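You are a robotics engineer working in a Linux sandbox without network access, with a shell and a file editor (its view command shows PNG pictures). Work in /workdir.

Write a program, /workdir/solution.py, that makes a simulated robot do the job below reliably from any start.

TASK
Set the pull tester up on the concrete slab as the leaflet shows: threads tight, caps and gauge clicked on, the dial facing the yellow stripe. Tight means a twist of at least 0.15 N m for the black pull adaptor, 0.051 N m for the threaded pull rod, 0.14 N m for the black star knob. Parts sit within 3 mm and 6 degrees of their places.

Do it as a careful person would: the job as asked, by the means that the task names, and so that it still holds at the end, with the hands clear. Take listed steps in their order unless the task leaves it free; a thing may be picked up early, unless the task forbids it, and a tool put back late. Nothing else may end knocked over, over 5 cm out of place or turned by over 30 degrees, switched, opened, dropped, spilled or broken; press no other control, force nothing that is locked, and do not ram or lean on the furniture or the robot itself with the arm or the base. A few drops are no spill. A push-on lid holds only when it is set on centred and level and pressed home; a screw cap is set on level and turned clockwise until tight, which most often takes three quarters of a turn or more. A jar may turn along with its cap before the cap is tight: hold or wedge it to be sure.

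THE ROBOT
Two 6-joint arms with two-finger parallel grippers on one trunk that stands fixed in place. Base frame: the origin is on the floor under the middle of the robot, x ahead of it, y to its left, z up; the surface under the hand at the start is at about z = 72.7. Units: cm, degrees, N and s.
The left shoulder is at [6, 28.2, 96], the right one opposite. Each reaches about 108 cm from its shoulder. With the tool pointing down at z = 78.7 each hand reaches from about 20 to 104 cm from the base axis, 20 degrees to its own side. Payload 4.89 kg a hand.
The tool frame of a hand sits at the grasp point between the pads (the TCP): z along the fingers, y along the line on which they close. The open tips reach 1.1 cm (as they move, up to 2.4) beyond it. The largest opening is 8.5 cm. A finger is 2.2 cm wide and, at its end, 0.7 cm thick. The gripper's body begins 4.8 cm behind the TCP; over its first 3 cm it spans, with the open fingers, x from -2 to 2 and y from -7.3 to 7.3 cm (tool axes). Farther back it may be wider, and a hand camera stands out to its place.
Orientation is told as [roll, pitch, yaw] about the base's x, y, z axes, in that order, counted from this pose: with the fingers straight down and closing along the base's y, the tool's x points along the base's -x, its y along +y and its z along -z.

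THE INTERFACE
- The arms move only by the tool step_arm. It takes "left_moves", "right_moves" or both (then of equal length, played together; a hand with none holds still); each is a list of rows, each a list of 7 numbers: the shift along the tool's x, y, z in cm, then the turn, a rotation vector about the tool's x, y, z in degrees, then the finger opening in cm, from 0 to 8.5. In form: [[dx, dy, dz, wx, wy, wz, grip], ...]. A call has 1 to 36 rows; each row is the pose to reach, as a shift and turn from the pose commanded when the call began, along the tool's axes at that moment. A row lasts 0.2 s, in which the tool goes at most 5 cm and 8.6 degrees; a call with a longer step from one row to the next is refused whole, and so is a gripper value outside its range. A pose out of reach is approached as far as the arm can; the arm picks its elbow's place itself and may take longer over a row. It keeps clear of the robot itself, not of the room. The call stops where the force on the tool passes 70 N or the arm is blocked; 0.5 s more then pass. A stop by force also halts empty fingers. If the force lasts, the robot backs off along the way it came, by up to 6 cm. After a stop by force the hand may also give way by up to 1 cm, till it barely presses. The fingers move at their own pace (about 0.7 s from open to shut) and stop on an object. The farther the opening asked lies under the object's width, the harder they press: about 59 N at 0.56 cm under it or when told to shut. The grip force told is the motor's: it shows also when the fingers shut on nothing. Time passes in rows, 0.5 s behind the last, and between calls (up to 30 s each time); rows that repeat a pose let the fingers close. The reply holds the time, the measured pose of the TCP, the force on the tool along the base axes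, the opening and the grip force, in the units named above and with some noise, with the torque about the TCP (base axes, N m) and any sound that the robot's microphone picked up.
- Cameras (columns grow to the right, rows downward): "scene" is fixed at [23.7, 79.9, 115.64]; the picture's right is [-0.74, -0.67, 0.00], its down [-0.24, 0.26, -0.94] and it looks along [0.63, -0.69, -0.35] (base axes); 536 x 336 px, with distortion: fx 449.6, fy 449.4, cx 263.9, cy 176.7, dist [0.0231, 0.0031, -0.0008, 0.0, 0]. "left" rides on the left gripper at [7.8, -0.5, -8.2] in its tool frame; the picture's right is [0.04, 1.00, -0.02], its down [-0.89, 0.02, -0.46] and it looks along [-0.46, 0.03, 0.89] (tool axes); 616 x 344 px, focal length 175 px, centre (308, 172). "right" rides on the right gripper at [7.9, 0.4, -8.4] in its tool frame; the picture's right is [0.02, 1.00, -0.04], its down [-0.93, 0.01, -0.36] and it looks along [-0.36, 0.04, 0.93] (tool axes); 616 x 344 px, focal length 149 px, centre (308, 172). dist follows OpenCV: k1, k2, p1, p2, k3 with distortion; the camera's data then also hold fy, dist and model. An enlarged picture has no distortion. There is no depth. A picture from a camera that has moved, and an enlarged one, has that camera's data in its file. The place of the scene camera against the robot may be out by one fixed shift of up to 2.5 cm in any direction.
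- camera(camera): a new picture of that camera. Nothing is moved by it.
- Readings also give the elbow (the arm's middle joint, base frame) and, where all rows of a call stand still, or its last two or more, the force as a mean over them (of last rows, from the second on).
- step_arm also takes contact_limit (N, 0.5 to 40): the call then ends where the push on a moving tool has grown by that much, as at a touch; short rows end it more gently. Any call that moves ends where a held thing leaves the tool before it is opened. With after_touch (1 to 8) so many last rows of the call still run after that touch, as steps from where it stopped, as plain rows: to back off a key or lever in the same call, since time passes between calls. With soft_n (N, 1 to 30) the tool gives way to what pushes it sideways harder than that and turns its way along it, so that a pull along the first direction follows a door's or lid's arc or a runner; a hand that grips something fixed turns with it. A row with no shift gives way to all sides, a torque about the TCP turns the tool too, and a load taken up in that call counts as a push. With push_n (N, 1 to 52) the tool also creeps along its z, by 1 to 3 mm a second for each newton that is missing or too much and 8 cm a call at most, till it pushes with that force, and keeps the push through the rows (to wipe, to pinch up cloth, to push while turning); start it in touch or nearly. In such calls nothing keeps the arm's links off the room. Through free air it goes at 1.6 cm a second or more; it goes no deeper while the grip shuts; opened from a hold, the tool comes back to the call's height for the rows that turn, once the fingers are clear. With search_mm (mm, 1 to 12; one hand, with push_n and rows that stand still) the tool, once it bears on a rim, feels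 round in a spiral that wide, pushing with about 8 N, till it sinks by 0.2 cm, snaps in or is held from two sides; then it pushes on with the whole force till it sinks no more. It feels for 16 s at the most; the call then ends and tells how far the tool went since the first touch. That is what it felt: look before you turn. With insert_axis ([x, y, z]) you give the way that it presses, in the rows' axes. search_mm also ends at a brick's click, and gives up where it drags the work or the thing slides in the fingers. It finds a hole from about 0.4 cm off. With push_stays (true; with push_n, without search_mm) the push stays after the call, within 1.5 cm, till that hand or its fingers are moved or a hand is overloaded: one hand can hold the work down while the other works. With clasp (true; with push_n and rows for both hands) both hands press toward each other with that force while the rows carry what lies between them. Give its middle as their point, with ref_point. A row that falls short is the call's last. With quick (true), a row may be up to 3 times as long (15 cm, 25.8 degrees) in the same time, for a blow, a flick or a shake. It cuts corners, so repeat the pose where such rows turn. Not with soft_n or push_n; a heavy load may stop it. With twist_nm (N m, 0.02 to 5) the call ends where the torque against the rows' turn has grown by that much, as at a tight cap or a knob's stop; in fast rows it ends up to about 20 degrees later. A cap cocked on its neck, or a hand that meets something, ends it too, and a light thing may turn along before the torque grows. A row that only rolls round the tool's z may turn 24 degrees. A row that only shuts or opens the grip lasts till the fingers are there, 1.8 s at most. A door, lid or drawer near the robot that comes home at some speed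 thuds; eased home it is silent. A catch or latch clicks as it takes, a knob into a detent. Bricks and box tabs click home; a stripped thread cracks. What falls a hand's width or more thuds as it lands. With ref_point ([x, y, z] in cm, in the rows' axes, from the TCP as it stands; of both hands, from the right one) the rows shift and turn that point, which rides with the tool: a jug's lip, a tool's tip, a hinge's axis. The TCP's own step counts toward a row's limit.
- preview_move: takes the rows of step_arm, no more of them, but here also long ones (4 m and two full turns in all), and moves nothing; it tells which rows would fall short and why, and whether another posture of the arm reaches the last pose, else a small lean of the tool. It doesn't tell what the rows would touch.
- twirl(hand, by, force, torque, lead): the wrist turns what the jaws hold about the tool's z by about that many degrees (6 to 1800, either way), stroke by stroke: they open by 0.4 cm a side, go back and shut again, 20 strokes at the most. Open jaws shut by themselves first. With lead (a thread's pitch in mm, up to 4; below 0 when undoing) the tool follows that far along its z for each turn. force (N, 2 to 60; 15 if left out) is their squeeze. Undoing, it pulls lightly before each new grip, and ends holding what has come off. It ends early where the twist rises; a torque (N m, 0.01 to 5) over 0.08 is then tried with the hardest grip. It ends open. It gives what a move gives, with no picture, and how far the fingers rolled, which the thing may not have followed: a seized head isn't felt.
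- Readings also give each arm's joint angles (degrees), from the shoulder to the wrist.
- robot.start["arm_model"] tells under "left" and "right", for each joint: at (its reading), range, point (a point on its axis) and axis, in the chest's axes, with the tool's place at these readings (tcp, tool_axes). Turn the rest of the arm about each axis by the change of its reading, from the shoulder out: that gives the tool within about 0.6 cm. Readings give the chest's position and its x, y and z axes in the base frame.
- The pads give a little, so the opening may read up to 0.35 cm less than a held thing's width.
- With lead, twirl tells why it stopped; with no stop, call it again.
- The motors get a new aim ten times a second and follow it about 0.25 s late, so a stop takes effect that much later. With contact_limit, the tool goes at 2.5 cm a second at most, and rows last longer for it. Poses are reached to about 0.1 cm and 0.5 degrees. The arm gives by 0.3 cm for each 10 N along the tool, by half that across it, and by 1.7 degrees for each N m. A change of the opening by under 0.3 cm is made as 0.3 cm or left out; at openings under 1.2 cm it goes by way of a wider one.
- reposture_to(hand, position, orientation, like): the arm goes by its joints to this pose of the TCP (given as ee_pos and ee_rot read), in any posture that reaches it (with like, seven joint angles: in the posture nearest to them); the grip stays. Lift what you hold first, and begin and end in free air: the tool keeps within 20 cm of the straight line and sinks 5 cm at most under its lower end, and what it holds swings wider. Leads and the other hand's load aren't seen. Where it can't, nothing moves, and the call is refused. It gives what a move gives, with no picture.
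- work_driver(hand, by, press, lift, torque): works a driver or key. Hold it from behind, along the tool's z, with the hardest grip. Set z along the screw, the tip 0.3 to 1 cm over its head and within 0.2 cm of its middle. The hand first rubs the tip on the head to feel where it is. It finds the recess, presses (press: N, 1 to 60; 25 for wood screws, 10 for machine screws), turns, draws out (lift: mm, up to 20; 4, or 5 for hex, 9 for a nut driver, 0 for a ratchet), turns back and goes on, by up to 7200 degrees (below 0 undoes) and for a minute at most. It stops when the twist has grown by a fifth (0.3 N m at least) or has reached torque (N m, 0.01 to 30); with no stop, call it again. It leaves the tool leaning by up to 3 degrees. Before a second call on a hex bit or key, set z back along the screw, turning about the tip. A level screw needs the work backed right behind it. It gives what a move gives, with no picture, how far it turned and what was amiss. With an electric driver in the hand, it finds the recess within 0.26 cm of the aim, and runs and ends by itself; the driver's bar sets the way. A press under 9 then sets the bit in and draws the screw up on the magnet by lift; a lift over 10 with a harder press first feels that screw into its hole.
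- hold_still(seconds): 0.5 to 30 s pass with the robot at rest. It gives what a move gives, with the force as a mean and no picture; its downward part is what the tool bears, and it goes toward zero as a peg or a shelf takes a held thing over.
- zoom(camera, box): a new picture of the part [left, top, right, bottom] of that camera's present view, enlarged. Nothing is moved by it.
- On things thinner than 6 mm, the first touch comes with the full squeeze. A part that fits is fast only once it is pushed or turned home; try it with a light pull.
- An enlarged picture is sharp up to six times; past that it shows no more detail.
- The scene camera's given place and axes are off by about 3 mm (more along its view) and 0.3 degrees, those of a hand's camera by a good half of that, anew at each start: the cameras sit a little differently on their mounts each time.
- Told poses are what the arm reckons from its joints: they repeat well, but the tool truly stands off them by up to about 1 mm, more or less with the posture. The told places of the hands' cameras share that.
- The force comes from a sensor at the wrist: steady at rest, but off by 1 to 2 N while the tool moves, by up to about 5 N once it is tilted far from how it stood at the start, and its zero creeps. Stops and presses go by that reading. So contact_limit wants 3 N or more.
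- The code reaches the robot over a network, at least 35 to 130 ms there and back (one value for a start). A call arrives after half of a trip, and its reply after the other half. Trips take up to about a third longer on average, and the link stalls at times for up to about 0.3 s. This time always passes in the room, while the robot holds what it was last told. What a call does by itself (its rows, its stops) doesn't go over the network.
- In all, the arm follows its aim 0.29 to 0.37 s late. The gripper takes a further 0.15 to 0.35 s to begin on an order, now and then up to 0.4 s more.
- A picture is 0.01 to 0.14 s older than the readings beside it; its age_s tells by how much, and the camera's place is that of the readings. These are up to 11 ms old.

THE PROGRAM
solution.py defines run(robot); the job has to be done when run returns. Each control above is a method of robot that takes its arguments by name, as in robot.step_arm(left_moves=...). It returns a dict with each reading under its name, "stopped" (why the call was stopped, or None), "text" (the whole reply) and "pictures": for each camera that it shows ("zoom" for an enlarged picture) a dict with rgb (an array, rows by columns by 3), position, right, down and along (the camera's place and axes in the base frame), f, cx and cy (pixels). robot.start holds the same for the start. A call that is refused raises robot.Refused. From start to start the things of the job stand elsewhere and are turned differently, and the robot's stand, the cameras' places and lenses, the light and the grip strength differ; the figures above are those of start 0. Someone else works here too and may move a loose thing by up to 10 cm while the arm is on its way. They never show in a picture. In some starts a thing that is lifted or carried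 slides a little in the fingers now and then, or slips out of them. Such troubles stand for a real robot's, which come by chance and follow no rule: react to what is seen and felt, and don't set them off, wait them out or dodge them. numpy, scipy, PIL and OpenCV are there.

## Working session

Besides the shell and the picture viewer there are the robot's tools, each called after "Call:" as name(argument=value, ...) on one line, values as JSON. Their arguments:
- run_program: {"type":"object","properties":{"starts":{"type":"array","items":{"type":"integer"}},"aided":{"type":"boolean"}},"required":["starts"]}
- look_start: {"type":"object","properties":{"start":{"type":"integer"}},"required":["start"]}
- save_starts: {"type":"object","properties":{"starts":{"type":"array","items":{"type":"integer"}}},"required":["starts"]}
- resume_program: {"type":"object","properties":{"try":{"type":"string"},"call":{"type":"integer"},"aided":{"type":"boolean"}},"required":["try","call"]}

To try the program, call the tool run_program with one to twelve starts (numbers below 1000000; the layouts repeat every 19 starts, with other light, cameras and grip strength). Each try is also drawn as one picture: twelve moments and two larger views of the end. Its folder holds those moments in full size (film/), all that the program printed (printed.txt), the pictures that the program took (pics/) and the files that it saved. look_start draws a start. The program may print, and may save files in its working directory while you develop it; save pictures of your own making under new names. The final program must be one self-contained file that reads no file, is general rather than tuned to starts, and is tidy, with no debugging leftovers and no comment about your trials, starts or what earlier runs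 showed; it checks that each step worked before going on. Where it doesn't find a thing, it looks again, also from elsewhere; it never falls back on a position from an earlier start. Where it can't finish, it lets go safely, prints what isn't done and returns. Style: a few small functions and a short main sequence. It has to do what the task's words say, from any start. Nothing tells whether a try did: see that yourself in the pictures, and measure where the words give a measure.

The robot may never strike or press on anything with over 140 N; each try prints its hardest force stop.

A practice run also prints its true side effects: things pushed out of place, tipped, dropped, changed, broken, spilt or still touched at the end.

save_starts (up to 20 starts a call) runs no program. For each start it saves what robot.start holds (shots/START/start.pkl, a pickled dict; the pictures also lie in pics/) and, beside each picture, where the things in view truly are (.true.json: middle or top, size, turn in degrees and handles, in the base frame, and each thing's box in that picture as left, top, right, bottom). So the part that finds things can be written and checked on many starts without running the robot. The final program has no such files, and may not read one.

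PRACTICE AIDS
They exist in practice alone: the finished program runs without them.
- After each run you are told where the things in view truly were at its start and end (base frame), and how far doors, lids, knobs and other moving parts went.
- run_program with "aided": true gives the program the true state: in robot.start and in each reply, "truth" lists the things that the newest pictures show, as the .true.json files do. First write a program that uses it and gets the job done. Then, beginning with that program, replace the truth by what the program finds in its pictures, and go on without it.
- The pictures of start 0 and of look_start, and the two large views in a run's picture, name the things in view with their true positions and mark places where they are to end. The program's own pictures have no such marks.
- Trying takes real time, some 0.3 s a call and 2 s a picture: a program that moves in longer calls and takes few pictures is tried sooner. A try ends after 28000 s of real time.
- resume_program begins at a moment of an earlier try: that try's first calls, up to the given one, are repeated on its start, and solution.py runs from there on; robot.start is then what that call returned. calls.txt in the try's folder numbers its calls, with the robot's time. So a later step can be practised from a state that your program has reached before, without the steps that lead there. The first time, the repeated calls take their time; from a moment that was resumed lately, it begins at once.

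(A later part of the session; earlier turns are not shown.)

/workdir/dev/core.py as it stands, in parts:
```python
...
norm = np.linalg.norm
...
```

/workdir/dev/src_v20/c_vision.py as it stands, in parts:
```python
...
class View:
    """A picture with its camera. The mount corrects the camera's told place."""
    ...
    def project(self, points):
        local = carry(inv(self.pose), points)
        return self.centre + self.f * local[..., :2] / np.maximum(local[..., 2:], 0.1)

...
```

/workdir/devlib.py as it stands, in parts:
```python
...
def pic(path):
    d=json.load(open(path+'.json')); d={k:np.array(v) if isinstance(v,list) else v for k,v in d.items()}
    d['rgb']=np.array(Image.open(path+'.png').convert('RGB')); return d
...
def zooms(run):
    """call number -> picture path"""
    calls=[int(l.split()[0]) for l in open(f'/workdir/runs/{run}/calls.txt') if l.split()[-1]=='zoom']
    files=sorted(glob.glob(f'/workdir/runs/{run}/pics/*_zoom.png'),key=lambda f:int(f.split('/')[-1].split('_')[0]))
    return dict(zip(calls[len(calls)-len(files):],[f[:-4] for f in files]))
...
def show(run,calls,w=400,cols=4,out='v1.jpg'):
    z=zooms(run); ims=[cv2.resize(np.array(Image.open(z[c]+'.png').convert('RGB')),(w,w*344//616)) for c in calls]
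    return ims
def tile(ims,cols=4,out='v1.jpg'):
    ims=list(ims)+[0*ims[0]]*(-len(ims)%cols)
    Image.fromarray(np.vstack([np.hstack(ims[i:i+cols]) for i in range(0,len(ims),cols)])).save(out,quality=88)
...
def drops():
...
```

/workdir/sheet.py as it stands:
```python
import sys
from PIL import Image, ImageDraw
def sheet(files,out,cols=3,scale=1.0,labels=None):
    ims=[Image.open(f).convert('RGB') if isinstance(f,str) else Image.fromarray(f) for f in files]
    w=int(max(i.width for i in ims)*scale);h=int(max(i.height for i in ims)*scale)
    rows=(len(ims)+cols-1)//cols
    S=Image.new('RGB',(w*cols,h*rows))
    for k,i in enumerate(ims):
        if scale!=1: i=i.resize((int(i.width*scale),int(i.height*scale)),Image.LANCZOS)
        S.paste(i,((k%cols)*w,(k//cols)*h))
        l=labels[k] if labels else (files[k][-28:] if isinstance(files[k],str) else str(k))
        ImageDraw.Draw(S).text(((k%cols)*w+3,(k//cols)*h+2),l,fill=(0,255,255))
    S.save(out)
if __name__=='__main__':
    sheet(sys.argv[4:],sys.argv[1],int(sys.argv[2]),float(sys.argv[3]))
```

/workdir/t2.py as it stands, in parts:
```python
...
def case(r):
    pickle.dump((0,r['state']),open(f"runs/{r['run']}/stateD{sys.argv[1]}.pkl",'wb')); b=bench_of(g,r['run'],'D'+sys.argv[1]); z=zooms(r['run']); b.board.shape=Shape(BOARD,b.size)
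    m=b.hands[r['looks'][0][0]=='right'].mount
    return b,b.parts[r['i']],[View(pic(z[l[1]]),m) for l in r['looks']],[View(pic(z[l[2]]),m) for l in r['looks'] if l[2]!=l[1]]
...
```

```bash
cd /workdir && cat build.py devlib.py dev/trace.py dev/drops.py t2.py t3.py ed.py lg.sh sm.sh; ls runs | tail -60
```

```text
"""build.py [final] [stop=N] [resume=TRY:STEP] [extra=file]"""
import sys,glob,pickle,base64,zlib
A=dict(a.split('=') if '=' in a else (a,1) for a in sys.argv[1:])
s=''.join(open(f).read() for f in sorted(glob.glob('/workdir/src/*.py')))
if 'final' not in A:
    R=None; n=0
    if 'resume' in A:
        t,i=A['resume'].split(':'); n,S=pickle.load(open(f'/workdir/runs/{t}/state{i}.pkl','rb')); R=base64.b64encode(zlib.compress(pickle.dumps((-1 if i=='S' else int(i),S)))); print('resume',t,'call',n)
    s+=f"\nSTOP_AT={A.get('stop',99)}\nRESUME={R!r}\nCALL0={n}\n"+open('/workdir/dev/trace.py').read()
    if 'extra' in A: s+=open(A['extra']).read()
compile(s,'solution.py','exec'); open('/workdir/solution.py','w').write(s)
import json,pickle,time,glob,sys
import numpy as np
from PIL import Image
from sheet import sheet
np.set_printoptions(suppress=True,linewidth=170,precision=3)
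def pic(path):
    d=json.load(open(path+'.json')); d={k:np.array(v) if isinstance(v,list) else v for k,v in d.items()}
    d['rgb']=np.array(Image.open(path+'.png').convert('RGB')); return d
import cv2
def overlay(v,P,crop=None,gain=1.0,size=300):
    uv=v.project(P); 
    if crop is None:
        im=np.uint8(np.clip(v.rgb*gain,0,255)); q=uv
    else:
        c=(uv.min(0)+uv.max(0))/2; h=np.ptp(uv,axis=0).max()*crop/2+4; k=size/2/h
        A=np.array([[k,0,size/2-k*c[0]],[0,k,size/2-k*c[1]]]); im=cv2.warpAffine(np.uint8(np.clip(v.rgb*gain,0,255)),A,(size,size),flags=cv2.INTER_CUBIC); q=uv*k+A[:,2]
    im=np.ascontiguousarray(im)
    for u in q:
        if abs(u).max()<5000: cv2.circle(im,(int(round(u[0]*8)),int(round(u[1]*8))),6,(0,255,0),-1,cv2.LINE_AA,3)
    return im
def source():
    g={}; exec(''.join(open(f).read() for f in sorted(glob.glob('/workdir/src/*.py'))),g); return g
def zooms(run):
    """call number -> picture path"""
    calls=[int(l.split()[0]) for l in open(f'/workdir/runs/{run}/calls.txt') if l.split()[-1]=='zoom']
    files=sorted(glob.glob(f'/workdir/runs/{run}/pics/*_zoom.png'),key=lambda f:int(f.split('/')[-1].split('_')[0]))
    return dict(zip(calls[len(calls)-len(files):],[f[:-4] for f in files]))
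def bench_of(g,run,i='S'):
    n,S=pickle.load(open(f'/workdir/runs/{run}/state{i}.pkl','rb')); st=int(run.split('start')[1])
    class R: start=pickle.load(open(f'/workdir/shots/{st%38}/start.pkl','rb'))
    b=g['Bench'](R); b.size=S['size']; b.ground=S['ground']; b.fixtures=[g['Thing'](g['Shape'](*m),p) for m,p in S['fixtures']]; b.slab=b.fixtures[0]; b.board=b.fixtures[S['board']]
    for h,(m,a,o) in zip(b.hands,S['hands']):
        h.mount,h.opening=m,o
        if h.name==S['busy']: b.busy=h
    b.parts=g['list_parts'](b.size)
    for p,q in zip(b.parts,S['parts']): p.pose=q
    b.call=n; return b
def view_of(g,b,run,call):
    side=[l.split()[3] for l in open(f'/workdir/runs/{run}/log.txt') if l.startswith('      . ') and int(l.split()[1])<call][-1]
    return g['View'](pic(zooms(run)[call]),b.hands[side=='r'].mount)
def show(run,calls,w=400,cols=4,out='v1.jpg'):
    z=zooms(run); ims=[cv2.resize(np.array(Image.open(z[c]+'.png').convert('RGB')),(w,w*344//616)) for c in calls]
    return ims
def tile(ims,cols=4,out='v1.jpg'):
    ims=list(ims)+[0*ims[0]]*(-len(ims)%cols)
    Image.fromarray(np.vstack([np.hstack(ims[i:i+cols]) for i in range(0,len(ims),cols)])).save(out,quality=88)
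RUNS={0:'020_start0',1:'019_start1',3:'020_start3',4:'020_start4',5:'020_start5',6:'019_start6',7:'017_start7',8:'020_start8',9:'020_start9',10:'016_start10',11:'016_start11',12:'020_start12',13:'020_start13',14:'020_start14',15:'020_start15',16:'019_start16',17:'017_start17',18:'020_start18'}
def survey_views(g,b,run):
    return [view_of(g,b,run,c) for c in sorted(zooms(run)) if c<=b.call][-16:]
def drops():
    out=[]
    for f in sorted(glob.glob('/workdir/runs/021_*/drops.pkl')):
        run=f.split('/')[-2]
        for r in pickle.load(open(f,'rb')):
            r['run']=run; r['s']=int(run.split('start')[1]); r['true']=r['end'][0]
            if r['true'] and r['true']['centre'][2]>60: out.append(r)
    return out


# ================= dev only
import sys,pickle,time,base64,zlib,traceback
np.set_printoptions(suppress=True,linewidth=200,precision=2)
DEV={'n':0,'t':0,'truth':{},'bench':None}
class Proxy:
    def __init__(s,r): s.r=r; s.start=r.start; s.Refused=r.Refused; note(r.start)
    def __getattr__(s,k):
        def f(**a):
            fell=k=='step_arm' and len(a)==1 and inject(a)
            r=getattr(s.r,k)(**a); DEV['n']+=1; note(r)
            if fell: r=dict(r,stopped='the held thing left the tool',text=r['text']+'\nINJECTED')
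            if k not in('zoom','camera','preview_move'):
                h=a.get('hand') or ('left' if 'left_moves' in a else 'right')
                ex=[l[:100] for l in r['text'].split('\n') if not l.startswith(('left_','right_','chest','time'))]
                o={x:(np.round(v,2).tolist() if x!='hand' else '') for x,v in a.items() if 'moves' not in x and x not in('hand','insert_axis')}
                print(f"      . {DEV['n']} {r['time']} {h[0]} {o or ''}",r[h+'_ee_pos'],r[h+'_ee_rot'],'F',r[h+'_ft_force'],'T',r[h+'_wrist_torque'][2],'g',r[h+'_finger_gap'],r[h+'_grip_force'],*ex)
            return r
        return f
def inject(a):
    (key,rows),=a.items(); b=DEV['bench']
    if not(b and b.busy and len(b.busy.load) and key[0]==b.busy.name[0] and DEV.get('drop') and rows[0][6]==0): return False
    way=np.cumsum(norm(np.diff(np.vstack([np.zeros(3),np.array(rows)[:,:3]]),axis=0),axis=1)); i=np.searchsorted(way,DEV['drop'])
    if i==len(rows): DEV['drop']-=way[-1]; return False
    w=float(b.busy.read('finger_gap')+.7); DEV['drop']=None
    a[key]=rows[:i]+[r[:6]+[w] for r in (rows[i:i+2]+[rows[min(i+1,len(rows)-1)]]*2)]; return True
_bi=Bench.__init__
def _bench(s,r): _bi(s,r); DEV['bench']=s; DEV['rng']=np.random.default_rng(int(abs(r.start['left_ee_pos'][0]*100+r.start['right_ee_pos'][1]*1e4)))
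Bench.__init__=_bench
def note(r):
    DEV['last']=r.get('truth') or DEV.get('last')
    DEV['t']=r.get('time',DEV['t'])
    fresh={}
    for t in r.get('truth') or []: fresh.setdefault(t['name'].split()[-1],[]).append(t)
    for k,v in fresh.items(): DEV['truth'][k]=v+[dict(t,old=1) for t in DEV['truth'].get(k,[]) if all(norm(np.subtract(t['centre'],u['centre']))>1 for u in v)][:1]
def ps(P): return 'None' if P is None else f"{P[:3,3]} yaw {bearing(P[:3,0]):.1f} tilt {np.degrees(np.arccos(np.clip(P[2,2],-1,1))):.1f}"
def versus(part,pose=None):
    pose=part.pose if pose is None else pose; ts=DEV['truth'].get(part.name.split()[-1])
    if not ts: return ''
    if pose is None: return 'TRUE '+str([(t['centre'],t['tilt']) for t in ts])
    m=carry(pose,part.shape.middle); t=min(ts,key=lambda t:norm(m-t['centre'])); return f"err {m-t['centre']} true tilt {t['tilt']}"+(' (old)' if t.get('old') else '')
def state(b):
    return dict(size=b.size,busy=b.busy and b.busy.name,ground=b.ground,hands=[(h.mount,h.aim,h.opening) for h in b.hands],
                fixtures=[(t.shape.made,t.pose) for t in b.fixtures],board=b.fixtures.index(b.board),parts=[p.pose for p in b.parts])
_si=Shape.__init__
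def _shape(s,bodies,size=1.0): _si(s,bodies,size); s.made=(bodies,size)
Shape.__init__=_shape
def trace(name,say,before=None):
    if name not in globals(): return
    f=globals()[name]
    def g(*a,**k):
        if before: before(*a,**k)
        t=time.process_time()
        try: r=f(*a,**k)
        except Trouble as e: print(f"  {name} !! {e} [{DEV['n']}] fits",np.array(DEV.get('q',[])[-3:])); raise
        x=say(r,*a,**k)
        if x is not None: print(f"  {name} [{DEV['n']} t={DEV['t']:.0f} cpu={time.process_time()-t:.1f}]",x)
        return r
    globals()[name]=g
def _mark(bench,part,*a,**k):
    i=bench.parts.index(part); print(f"== {i} {part.name} call {DEV['n']} t={DEV['t']}"); pickle.dump((DEV['n'],state(bench)),open(f'state{i}.pkl','wb')); sys.stdout.flush()
    if i>=STOP_AT: raise SystemExit
def _plan(r,bench,part,*a): return f"{part.name} "+('None' if r is None else f"{r.hand.name} grasp {r.grasp[:3,3]} pick {ps(part.pose@r.grasp@DOWNWARD)} put {ps(r.goal@r.grasp@DOWNWARD)}")
trace('fit',lambda r,*a,**k:DEV.setdefault('q',[]).append(r[1]))
trace('find_fixture',lambda r,*a:f"{ps(r[0])} size {r[1]:.3f} q {r[2]:.2f}")
trace('measure_slab',lambda r,b,h:f"{h.name} {ps(b.slab.pose)} size {r:.4f} mount {h.mount[:3,3]} {turn_of(h.mount)} true {[(t['centre'],t['yaw'],round(t['size'][0]/24,4),round(t['foot_top_z'][0]+t['size'][0]/4,2)) for t in DEV['truth'].get('slab',[])]}")
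trace('search',lambda r,b,a,p,*x,**k:f"{p.name} q {r:.2f} {ps(p.pose)} {versus(p)}")
trace('plan_seating',_plan); trace('plan_relay',_plan)
trace('inspect',lambda r,h,p:f"{p.name} q {np.array(DEV['q'][-3:])} {ps(p.pose)} {versus(p)}")
trace('slide_in_hand',lambda r,h,p,seen:f"{p.name} q {np.array(DEV['q'][-3:])} {'SLID' if r is not SAME else ''} {carry(r@seen,p.shape.middle)-carry(seen,p.shape.middle)} {turn_of(r)} {versus(p,h.pose@r@seen)}")
trace('lower',lambda r,h,g,*a,**k:f"{r} off {(h.pose-g)[:3,3]}")
trace('confirm',lambda r,b,p:f"{p.name} q {r:.2f} off {ps(inv(b.slab.pose@p.seat)@p.pose)} {versus(p)} {[h.sounds for h in b.hands]}")
trace('sight_slab',lambda r,b,h,*a:f"{h.name} q {DEV['q'][-1]:.2f} moved {(b.slab.pose-inv(r)@b.slab.pose)[:2,3]} {turn_of(r)[2]:.2f} err {[(b.slab.pose[:2,3]-t['centre'][:2],round(bearing(b.slab.pose[:3,0])-t['yaw'],1)) for t in DEV['truth'].get('slab',[])[:1]]}".replace('array','').replace('np.float64',''))
trace('tighten',lambda r,h,t:f"{r} {h.read('wrist_torque')}")
def _stock(r,b): pickle.dump((DEV['n'],state(b)),open('stateS.pkl','wb')); pickle.dump(DEV['truth'],open('truth.pkl','wb')); return None if STOP_AT>=0 else sys.exit()
trace('take_stock',_stock)
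trace('persist',lambda *a,**k:None,_mark)
if RESUME:
    def take_stock(b):
        i,S=pickle.loads(zlib.decompress(base64.b64decode(RESUME)))
        b.size=S['size']; b.ground=S['ground']; b.fixtures=[Thing(Shape(*m),p) for m,p in S['fixtures']]; b.slab=b.fixtures[0]; b.board=b.fixtures[S['board']]
        for h,(m,sl,o) in zip(b.hands,S['hands']):
            h.mount,h.aim,h.opening=m,sl,o
            if h.name==S['busy']: b.busy=h
        b.parts=list_parts(b.size)
        for p,q in zip(b.parts,S['parts']): p.pose=q
        f=persist; globals()['persist']=lambda b,p,*a,**k: f(b,p,*a,**k) if b.parts.index(p)>=i else True
    if pickle.loads(zlib.decompress(base64.b64decode(RESUME)))[0]>=0: fetch_early=lambda b:None
_run=run
def run(robot):
    so=sys.stdout; sys.stdout=open('log.txt','w'); msg='done'
    try:
        robot=Proxy(robot)
        if RESUME:
            pics={n:robot.r.camera(camera=n)['pictures'][n] for n in('left','right')}
            robot.start=dict(robot.r.hold_still(seconds=0.5),pictures=pics); DEV['n']=CALL0+3
        _run(robot)
    except SystemExit: msg='stop'
    except Exception as e: traceback.print_exc(file=sys.stdout); msg='EXC '+repr(e)[:100]
    finally: print('END',msg); sys.stdout.close(); sys.stdout=so

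fetch_early=lambda b:None
DROPS=[]
def persist(bench,part):
    i=bench.parts.index(part); print('== ',i,part.name); room=[t for t in bench.fixtures+bench.parts if t is not part]
    plan=part.pose is not None and plan_seating(bench,part,room)
    if not plan: return
    if i==0 and DEV['rng'].random()<.5:
        try: return install(bench,part)
        except Trouble: return
    hand=plan.hand; top=shift(z=part.kind.mouth*bench.size+2.2)@plan.goal
    d=(top-part.pose)[:3,3]; DEV['drop']=DEV['rng'].uniform(5,norm(d[:2])+d[2]-1)
    try:
        for _ in range(2):
            r=take(bench,part,plan)
            if r: break
        if not r: return
        travel(bench,hand,hand.within_reach(top@plan.grasp),part)
    except Trouble as e: print(e)
    DEV['drop']=None; point=hand.pose[:3,3]; hand.load=hand.load[:0]; hand.grip(min(8.5,hand.read('finger_gap')+SPARE)); part.pose=None
    rec=dict(i=i,point=point,state=state(bench),looks=[],t=DEV['t'])
    h=min(bench.hands,key=lambda h:norm(h.base-point)); h.opening=8.5; centre=np.r_[point[:2],bench.table]; name=part.name.split()[-1]
    def mine(L):
        L=[t for t in L if t['name'].split()[-1]==name and all(norm(o.middle-t['centre'])>1 for o in bench.parts if o.pose is not None and o.name==part.name)]
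        return L[0] if L else None
    t=None
    for x,y in ((-3,-7),(13,-7),(13,7),(-3,7)):
        place=np.clip(centre[:2]+(x,y),(30,min(centre[1],-33)),200)
        travel(bench,h,h.within_reach(shift(*place,HIGH)@DOWNWARD,lean=1))
        h.look(centre,17); t=mine(DEV['last']) or t; a=DEV['n']
        if t: h.look(np.array(t['centre']),part.shape.radius+3)
        rec['looks'].append((h.name,a,DEV['n'],t,DEV['t']))
    h.robot.hold_still(seconds=10); h.robot.camera(camera=h.name); t=mine(DEV['last'])
    if not t: h.robot.camera(camera='scene'); t=mine(DEV['last'])
    rec['end']=(t,DEV['t']); DROPS.append(rec); pickle.dump(DROPS,open('drops.pkl','wb')); sys.stdout.flush()
    if t:
        P=resting(part.shape,SIDE if 30<t['tilt']<150 else FLAT,0); P=turn(z=t['yaw']-90*(part.name in FACING_STRIPE))@P
        part.pose=shift(*np.array(t['centre'])-carry(P,part.shape.middle))@P
from devlib import *
g=source(); globals().update({k:v for k,v in g.items() if k[0]!='_'})
cv2.setNumThreads(1)
def case(r):
    pickle.dump((0,r['state']),open(f"runs/{r['run']}/stateD{sys.argv[1]}.pkl",'wb')); b=bench_of(g,r['run'],'D'+sys.argv[1]); z=zooms(r['run']); b.board.shape=Shape(BOARD,b.size)
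    m=b.hands[r['looks'][0][0]=='right'].mount
    return b,b.parts[r['i']],[View(pic(z[l[1]]),m) for l in r['looks']],[View(pic(z[l[2]]),m) for l in r['looks'] if l[2]!=l[1]]
if __name__=='__main__':
  out={}
  for k,r in enumerate(drops()):
    if k%2!=int(sys.argv[1]): continue
    b,p,V,Z=case(r); t=time.time(); c=np.r_[r['point'][:2],b.table]
    A=Area(V,c,(18,24),per_cm=5)
    most=90 if p.kind.rests==[FLAT] else 345 if p.kind.period==360 else 180
    rests=[resting(p.shape,tilt,b.table+b.size*z) for tilt in range(0,most+1,15) for z in (0,1,6,7)]
    out[k]=(A.spots(p.shape,rests,p.kind.period,12),time.time()-t)
    pickle.dump(out,open(f'spots{sys.argv[1]}.pkl','wb'))
from devlib import *
g=source(); globals().update({k:v for k,v in g.items() if k[0]!='_'})
S={**pickle.load(open('spots0.pkl','rb')),**pickle.load(open('spots1.pkl','rb'))}; ok=0
for k,r in enumerate(drops()):
    p=list_parts(r['state']['size'])[r['i']]; T=r['true']; P,t=S[k]
    d=[norm((carry(q,p.shape.middle)-T['centre'])*(1,1,.4)) for q in P]; j=np.argmin(d) if d[0]>.6 else 0; tilt=np.degrees(np.arccos(P[j][2,2]))
    tt=T['tilt'] if p.kind.rests!=[0] else min(T['tilt'],180-T['tilt'])
    if j==0 and d[0]<.6 and abs(tilt-tt)<17: ok+=1
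    else: print(k,r['s'],p.name,'rank',j,'d',round(d[j],1),'tilt',round(tilt),tt,'off',(np.array(T['centre'])-r['point'])[:2].round(),round(t))
print(ok,len(S),np.mean([v[1] for v in S.values()]))
import glob
def sub(a,b):
    hits=[f for f in glob.glob('/workdir/src/*.py')+['/workdir/dev/trace.py'] if a in open(f).read()]
    assert len(hits)==1 and open(hits[0]).read().count(a)==1,(a,hits)
    s=open(hits[0]).read(); open(hits[0],'w').write(s.replace(a,b))
def redef(name,text):
    """replace top-level def/class `name` by text"""
    import re
    for f in glob.glob('/workdir/src/*.py'):
        s=open(f).read(); m=re.search(rf'^(def|class) {name}\b.*?(?=^\n\n\S|\n\n\Z|\Z)',s,re.S|re.M)
        if m:
            rest=s[m.end():].lstrip('\n'); new=text.strip('\n')
            open(f,'w').write(s[:m.start()]+(new+'\n\n\n' if new else '')+rest); return
    raise KeyError(name)
#!/bin/bash
# lg.sh RUN FROM TO : log between two call numbers
awk -v a=$2 -v b=$3 '/^      \. /{n=$2} n>=a && n<=b' /workdir/runs/$1/log.txt | sed -E "s/(left|right) joints allow a turn[^]]*\]//; s/stopped in row ([0-9]+) \((left|right) hand\): the force on the tool changed.*/TOUCH/; s/; the commanded.*//; s/^      \. //; s/, /,/g" | cut -c1-${4:-190}
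#!/bin/bash
# sm.sh RUN [FROMPART] [width]: log without the calls
awk -v p="== ${2:-0} " 'index($0,p)==1{f=1} f' /workdir/runs/$1/log.txt | grep -v '^      \. \|^    [ a-z~]\|^  File\|^Traceback' | sed -E 's/ t=[0-9]+ cpu=[0-9.]+//; s/ +/ /g; s/\[ /[/g; s/ \]/]/g; s/ true tilt/ tt/' | cut -c1-${3:-170}
007_start0
007_start11
007_start2
008_start2
009_start0
009_start1
009_start11
009_start12
009_start2
009_start3
009_start4
009_start5
009_start6
009_start7
009_start8
009_start9
010_start2
011_start2
012_start3
013_start0
013_start1
013_start11
013_start5
014_start5
015_start5
016_start10
016_start11
017_start1
017_start16
017_start17
017_start3
017_start6
017_start7
018_start16
019_start1
019_start16
019_start3
019_start6
020_start0
020_start12
020_start13
020_start14
020_start15
020_start18
020_start2
020_start3
020_start4
020_start5
020_start8
020_start9
021_start1
021_start10
021_start11
021_start13
021_start16
021_start2
021_start3
021_start4
021_start6
021_start7
```

```bash
cd /workdir && cat truthlib.py; diff -r dev/src_v20 src; free -g; nproc
```

```text
import json,pickle
def things(s):
    T={}
    for c in ['scene','left','right']:
        d=json.load(open(f'/workdir/shots/{s}/pics/000_{c}.true.json'))
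        for t in d['things']:
            T[(t['name'],tuple(t['centre']))]=t
    return [T[k] for k in sorted(T)]
def start(s): return pickle.load(open(f'/workdir/shots/{s}/start.pkl','rb'))
diff -r dev/src_v20/b_shapes.py src/b_shapes.py
61c61,62
<          *(lathe((.55, 1.7), (.55, 2.6), at=shift(x, .5)) for x in (-8.5, -2, 4.5))]
---
>          *(lathe(*step, at=shift(x, .5)) for x in (-8.5, -2, 4.5)
>            for step in ([(1, .9), (1, 1.7)], [(.55, 1.7), (.55, 2.6)]))]
94c95
<     rests: list         # how it may lie: turns about x and y, from upright to upside down
---
>     rests: list         # how it may lie on a level top: its tilts about y, from upright to upside down
104c105
< FLAT, SIDE, OVER = (0, 0), (0, 90), (0, 180)
---
> FLAT, SIDE, OVER = 0, 90, 180
107,108c108,109
<     "adaptor": Kind(ADAPTOR, BLACK, 60, [(0, 2.2, 0, 1.9)], [FLAT, (0, 97), OVER], 1.3, 1.6, twist=0.32),
<     "pull rod": Kind(ROD, STEEL, 15, [(0, 10.3, 0, 1.16), (0, 6.5, 0, 1.16)], [(0, 92)], 1.4, 1.7, holders=RACK,
---
>     "adaptor": Kind(ADAPTOR, BLACK, 60, [(0, 2.2, 0, 1.9)], [FLAT, 98, OVER], 1.3, 1.6, twist=0.32),
>     "pull rod": Kind(ROD, STEEL, 15, [(0, 10.3, 0, 1.16), (0, 6.5, 0, 1.16)], [92], 1.4, 1.7, holders=RACK,
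113c114
<     "load cell": Kind(CELL, BLUE, 360, [(0, 1.6, 0, 4)], [FLAT, (0, -90), OVER], 5.7, spin=360),
---
>     "load cell": Kind(CELL, BLUE, 360, [(0, 1.6, 0, 4)], [FLAT, -SIDE, OVER], 5.7, spin=360),
116,117c117,118
<     "star knob": Kind(KNOB, BLACK, 60, [(0, 2.3, 30, 4.75)], [FLAT, (0, 38), SIDE, OVER], 1.5, 1.9, twist=0.32),
<     "gauge": Kind(GAUGE, STEEL, 360, [(0, -.3, 0, 5)], [SIDE, (0, -90)], 1.1, .5, clicks=True, brass=slice(2)),
---
>     "star knob": Kind(KNOB, BLACK, 60, [(0, 2.3, 30, 4.75)], [FLAT, 52, SIDE, OVER], 1.5, 1.9, twist=0.32),
>     "gauge": Kind(GAUGE, STEEL, 360, [(0, -.3, 0, 5)], [SIDE, -SIDE], 1.1, .5, clicks=True, brass=slice(2)),
diff -r dev/src_v20/d_search.py src/d_search.py
24,26c24
<     def match(self, shape, pose):
<         outline = carry(pose, shape.outline(pose, carry(pose, shape.middle) + 40 * UP))
<         outline = outline[::len(outline) // 90 + 1]
---
>     def match(self, outline):
28,30c26,29
<         for point, wanted in zip(outline[:, 0], doubled((outline[:, 1] - outline[:, 0])[:, :2])):
<             x, y = 90 + np.round(point[:2] * self.per_cm).astype(int)
<             for plane, amount in zip(self.layer(round(point[2] * 3) / 3), wanted):
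---
>         corners, heights = 90 + np.round(outline[:, 0, :2] * self.per_cm).astype(int), np.round(outline[:, 0, 2] * 2) / 2
>         directions = doubled((outline[:, 1] - outline[:, 0])[:, :2])
>         for (x, y), z, wanted in zip(corners.tolist(), heights.tolist(), directions.tolist()):
>             for plane, amount in zip(self.layer(z), wanted):
34,41c33,43
<     def spots(self, shape, rest, period, count):
<         """The poses, at the height and tilt of the given one, in which the shape most likely lies here."""
<         step = 130 / self.per_cm / norm(carry(rest, shape.points)[:, :2], axis=1).max()
<         poses = [turn(z=yaw) @ rest for yaw in np.arange(0, period, step)]
<         best, which = -np.inf, 0
<         for index, pose in enumerate(poses):
<             score = self.match(shape, pose)
<             best, which = np.maximum(best, score), np.where(score > best, index, which)
---
>     def spots(self, shape, rests, period, count):
>         """The poses in which a shape most likely lies here, at the height and tilt of one of the given ones."""
>         best, which, poses = -np.inf, 0, []
>         for rest in rests:
>             outline = shape.outline(rest, carry(rest, shape.middle) + 40 * UP)
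>             outline = outline[::len(outline) // 90 + 1]
>             step = 130 / self.per_cm / norm(carry(rest, shape.points)[:, :2], axis=1).max()
>             for yaw in np.arange(0, period if abs(rest[2, 2]) > 0.999 else 360, step):
>                 poses.append(turn(z=yaw) @ rest)
>                 score = self.match(carry(poses[-1], outline))
>                 best, which = np.maximum(best, score), np.where(score > best, len(poses) - 1, which)
diff -r dev/src_v20/g_bench.py src/g_bench.py
88c88
<         for pose in area.spots(shape, rest, period, 2):
---
>         for pose in area.spots(shape, [rest], period, 2):
161,162c161,163
< def resting(shape, rest, z):
<     pose = turn(y=rest[1]) @ turn(x=rest[0])
---
> def resting(shape, tilt, z):
>     """The pose of a tilted shape that has its middle over the origin and its lowest point at this height."""
>     pose = turn(y=tilt) @ shift(*-shape.middle)
               total        used        free      shared  buff/cache   available
Mem:               3           0           3           0           0           3
Swap:              0           0           0
2
```

```bash
cd /workdir && cat > t4.py <<'E'
import sys; sys.argv=['',"0"]
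from t2 import *
D=drops()
from collections import defaultdict
T=defaultdict(list)
for r in D: T[r['true']['name']].append(int(r['true']['tilt']))
for k,v in T.items(): print(k,sorted(v))
print(D[5]['true'])
ims=[]
for k in (3,20,37,50,66,81,99,110,125):
    b,p,V,Z=case(D[k]); im=V[1].rgb.copy(); u=V[1].project(np.array(D[k]['true']['centre'])); cv2.circle(im,(int(u[0]),int(u[1])),30,(0,255,0),1); cv2.putText(im,f"{k} {p.name}",(5,15),0,.5,(255,0,0)); ims.append(im)
tile(ims,3)
E
python3 t4.py
```

```text
tester foot plate [0, 0, 0, 0, 0, 0, 6, 180]
black pull adaptor [0, 0, 0, 0, 95, 98, 98, 98, 98]
threaded pull rod [0, 44, 92, 92, 92, 92, 92, 92, 92, 104]
tester leg [0, 0, 0, 0, 0, 0, 82, 90, 90, 90, 90, 90, 90, 90, 90, 90, 90, 94, 94, 100]
red tester bridge [0, 0, 0, 0, 0, 0, 0, 0, 180, 180]
black leg cap [0, 0, 0, 0, 0, 0, 0, 0, 90, 90, 90, 90, 180, 180, 180, 180, 180]
blue load cell [0, 0, 0, 0, 0, 0, 0, 0, 12, 27]
bearing washer [0, 0, 0, 0, 0, 0, 0, 0, 0, 0, 0, 0, 0, 22, 155, 158, 164, 174, 180, 180]
brass ball cage [0, 0, 0, 0, 0, 36, 36, 155, 180, 180]
load gauge [63, 90, 90, 90, 90]
black star knob [0, 0, 0, 0, 3, 52, 52, 90, 180]
{'name': 'red tester bridge', 'centre': [51.7, 24.4, 73.7], 'size': [16.2, 5.2, 2.0], 'yaw': -111.0, 'tilt': 0, 'foot_top_z': [72.7, 74.7]}
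```

View /workdir/v1.jpg

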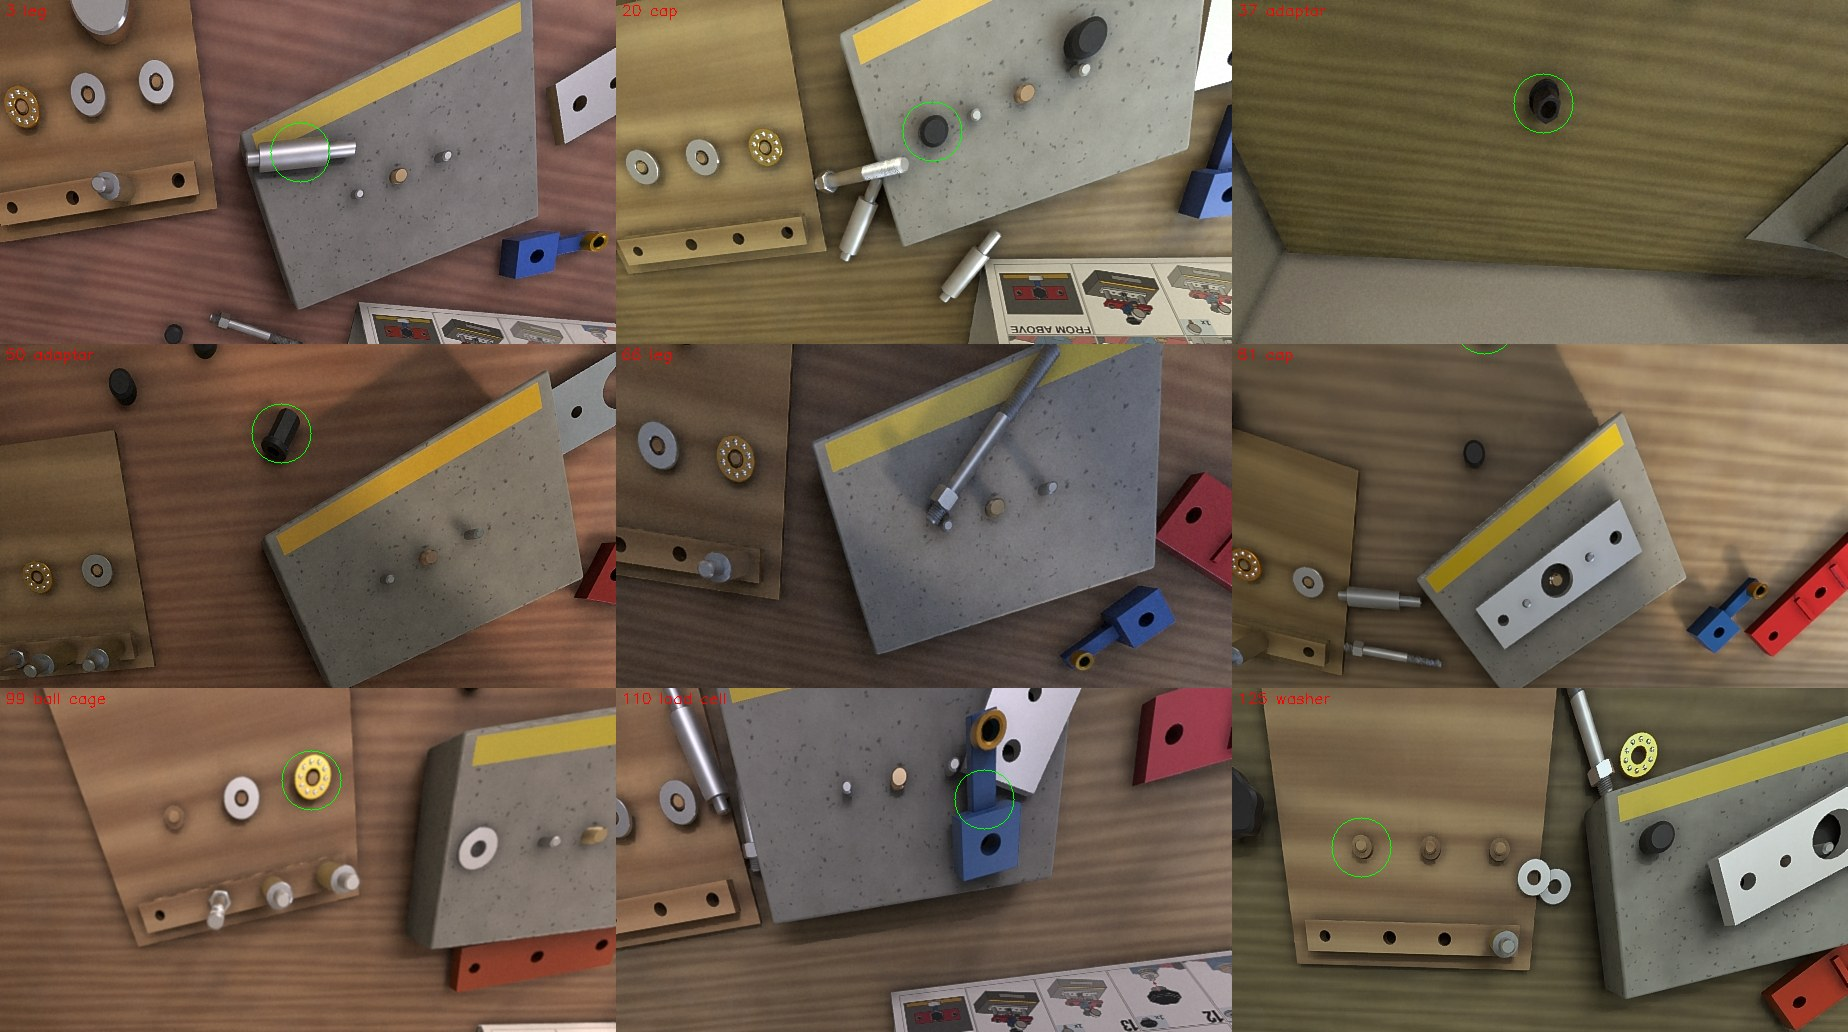

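```bash
cd /workdir && cat > t4.py <<'E'
import sys; sys.argv=['',"0"]
from t2 import *
D=drops()
for run in sorted({r['run'] for r in D}):
    n=len([l for l in open(f'runs/{run}/calls.txt') if l.split()[-1]=='zoom']); print(run,n,len(glob.glob(f'runs/{run}/pics/*_zoom.png')))
for k,r in enumerate(D):
    z=zooms(r['run']); e=[]
    for l in r['looks']:
        if l[2]!=l[1]:
            v=View(pic(z[l[2]])); e.append(int(norm(v.project(np.array(r['true']['centre']))-v.size/2)))
    if not e or min(e)>30: print(k,r['run'],r['i'],e,r['true']['centre'],r['point'])
for k in (124,125,126,127): print(k,D[k]['run'],D[k]['i'],D[k]['true'],[(l[1],l[2],l[3] and l[3]['centre']) for l in D[k]['looks']])
E
python3 t4.py
```

```text
021_start1 180 180
021_start10 170 170
021_start11 146 146
021_start13 170 170
021_start16 180 180
021_start2 170 170
021_start3 176 176
021_start4 179 179
021_start6 168 168
021_start7 167 167
124 021_start7 10 {'name': 'brass ball cage', 'centre': [54.1, -2.5, 72.8], 'size': [3.2, 3.2, 0.6], 'yaw': 73.0, 'tilt': 0, 'foot_top_z': [72.5, 73.1]} [(373, 374, [54.1, -2.5, 72.8]), (377, 378, [54.1, -2.5, 72.8]), (381, 382, [54.1, -2.5, 72.8]), (385, 386, [54.1, -2.5, 72.8])]
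125 021_start7 11 {'name': 'bearing washer', 'centre': [61.0, -27.7, 74.4], 'size': [3.2, 3.2, 0.5], 'yaw': 106.0, 'tilt': 0, 'foot_top_z': [74.2, 74.7]} [(402, 403, [61.0, -27.7, 74.4]), (405, 406, [61.0, -27.7, 74.4]), (408, 409, [61.0, -27.7, 74.4]), (411, 412, [61.0, -27.7, 74.4])]
126 021_start7 12 {'name': 'black star knob', 'centre': [57.6, -39.2, 74.1], 'size': [5.5, 4.8, 3.2], 'yaw': -50.0, 'tilt': 0, 'foot_top_z': [72.5, 75.7]} [(428, 429, [57.6, -39.2, 74.1]), (431, 432, [57.6, -39.2, 74.1]), (434, 435, [57.6, -39.2, 74.1]), (438, 439, [57.6, -39.2, 74.1])]
127 021_start7 13 {'name': 'load gauge', 'centre': [44.0, -28.1, 73.6], 'size': [5.0, 2.2, 7.4], 'yaw': -110.0, 'tilt': 90, 'foot_top_z': [72.5, 74.7]} [(449, 450, [44.0, -28.1, 73.6]), (452, 453, [44.0, -28.1, 73.6]), (455, 456, [44.0, -28.1, 73.6]), (458, 459, [44.0, -28.1, 73.6])]
```

```bash
cd /workdir && cat > t4.py <<'E'
from devlib import *
z=zooms('021_start7'); print([c for c in z if 330<c<415])
tile(show('021_start7',[c for c in z if 384<c<410][:8]))
E
python3 t4.py; ./lg.sh 021_start7 388 402 170
```

```text
[331, 338, 342, 349, 350, 352, 353, 355, 356, 359, 360, 367, 373, 374, 377, 378, 381, 382, 385, 386, 391, 395, 402, 403, 405, 406, 408, 409, 411, 412]
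389 567.5 r  [60.84,-27.75,107.01] [0.1,-0.1,-1.5] F [0.0,0.5,0.0] T -0.01 g 4.83 0.2 
390 569.7 r  [60.85,-27.74,78.31] [0.0,-0.1,-1.5] F [-0.2,0.7,0.1] T 0.0 g 4.83 0.1 
  inspect [391 t=570 cpu=0.1] washer q [0.8  0.83 0.8 ] [ 60.83 -27.67  74.2 ] yaw -91.6 tilt 0.0 err [-0.17  0.03  0.05] true tilt 0
392 570.9 r  [60.84,-27.65,78.35] [0.0,-0.2,-1.5] F [0.0,0.2,0.1] T 0.0 g 4.83 0.1 
393 573.2 r {'contact_limit': 6} [60.9,-27.64,75.91] [0.0,-0.2,-1.5] F [0.1,0.7,0.2] T 0.01 g 4.83 0.1 
394 574.8 r  [60.9,-27.64,75.9] [-0.1,0.3,-1.5] F [-0.1,0.3,0.6] T 0.01 g 3.11 42.9 
396 576.5 r  [60.82,-27.65,78.34] [0.0,-0.2,-1.5] F [-0.2,0.2,-0.6] T -0.02 g 3.11 42.8 
397 578.3 r  [60.75,-27.67,97.87] [0.0,-0.2,-1.5] F [0.1,0.1,-0.2] T -0.02 g 3.11 42.8 
398 580.2 r  [62.0,-10.3,97.83] [0.2,-0.1,14.3] F [0.2,0.9,0.2] T 0.0 g 3.81 0.1  heard: thud INJECTED
it slipped out of the fingers
399 582.0 r  [61.99,-10.33,97.84] [0.2,-0.1,14.3] F [0.4,0.8,0.3] T -0.01 g 5.39 0.0 
400 583.5 r  [61.99,-10.32,107.07] [0.3,-0.2,14.3] F [0.1,0.3,0.6] T -0.01 g 8.5 0.0 
401 584.7 r  [59.05,-17.27,106.97] [-0.1,-0.2,-0.2] F [0.1,0.1,-0.3] T -0.01 g 8.5 0.0 
```

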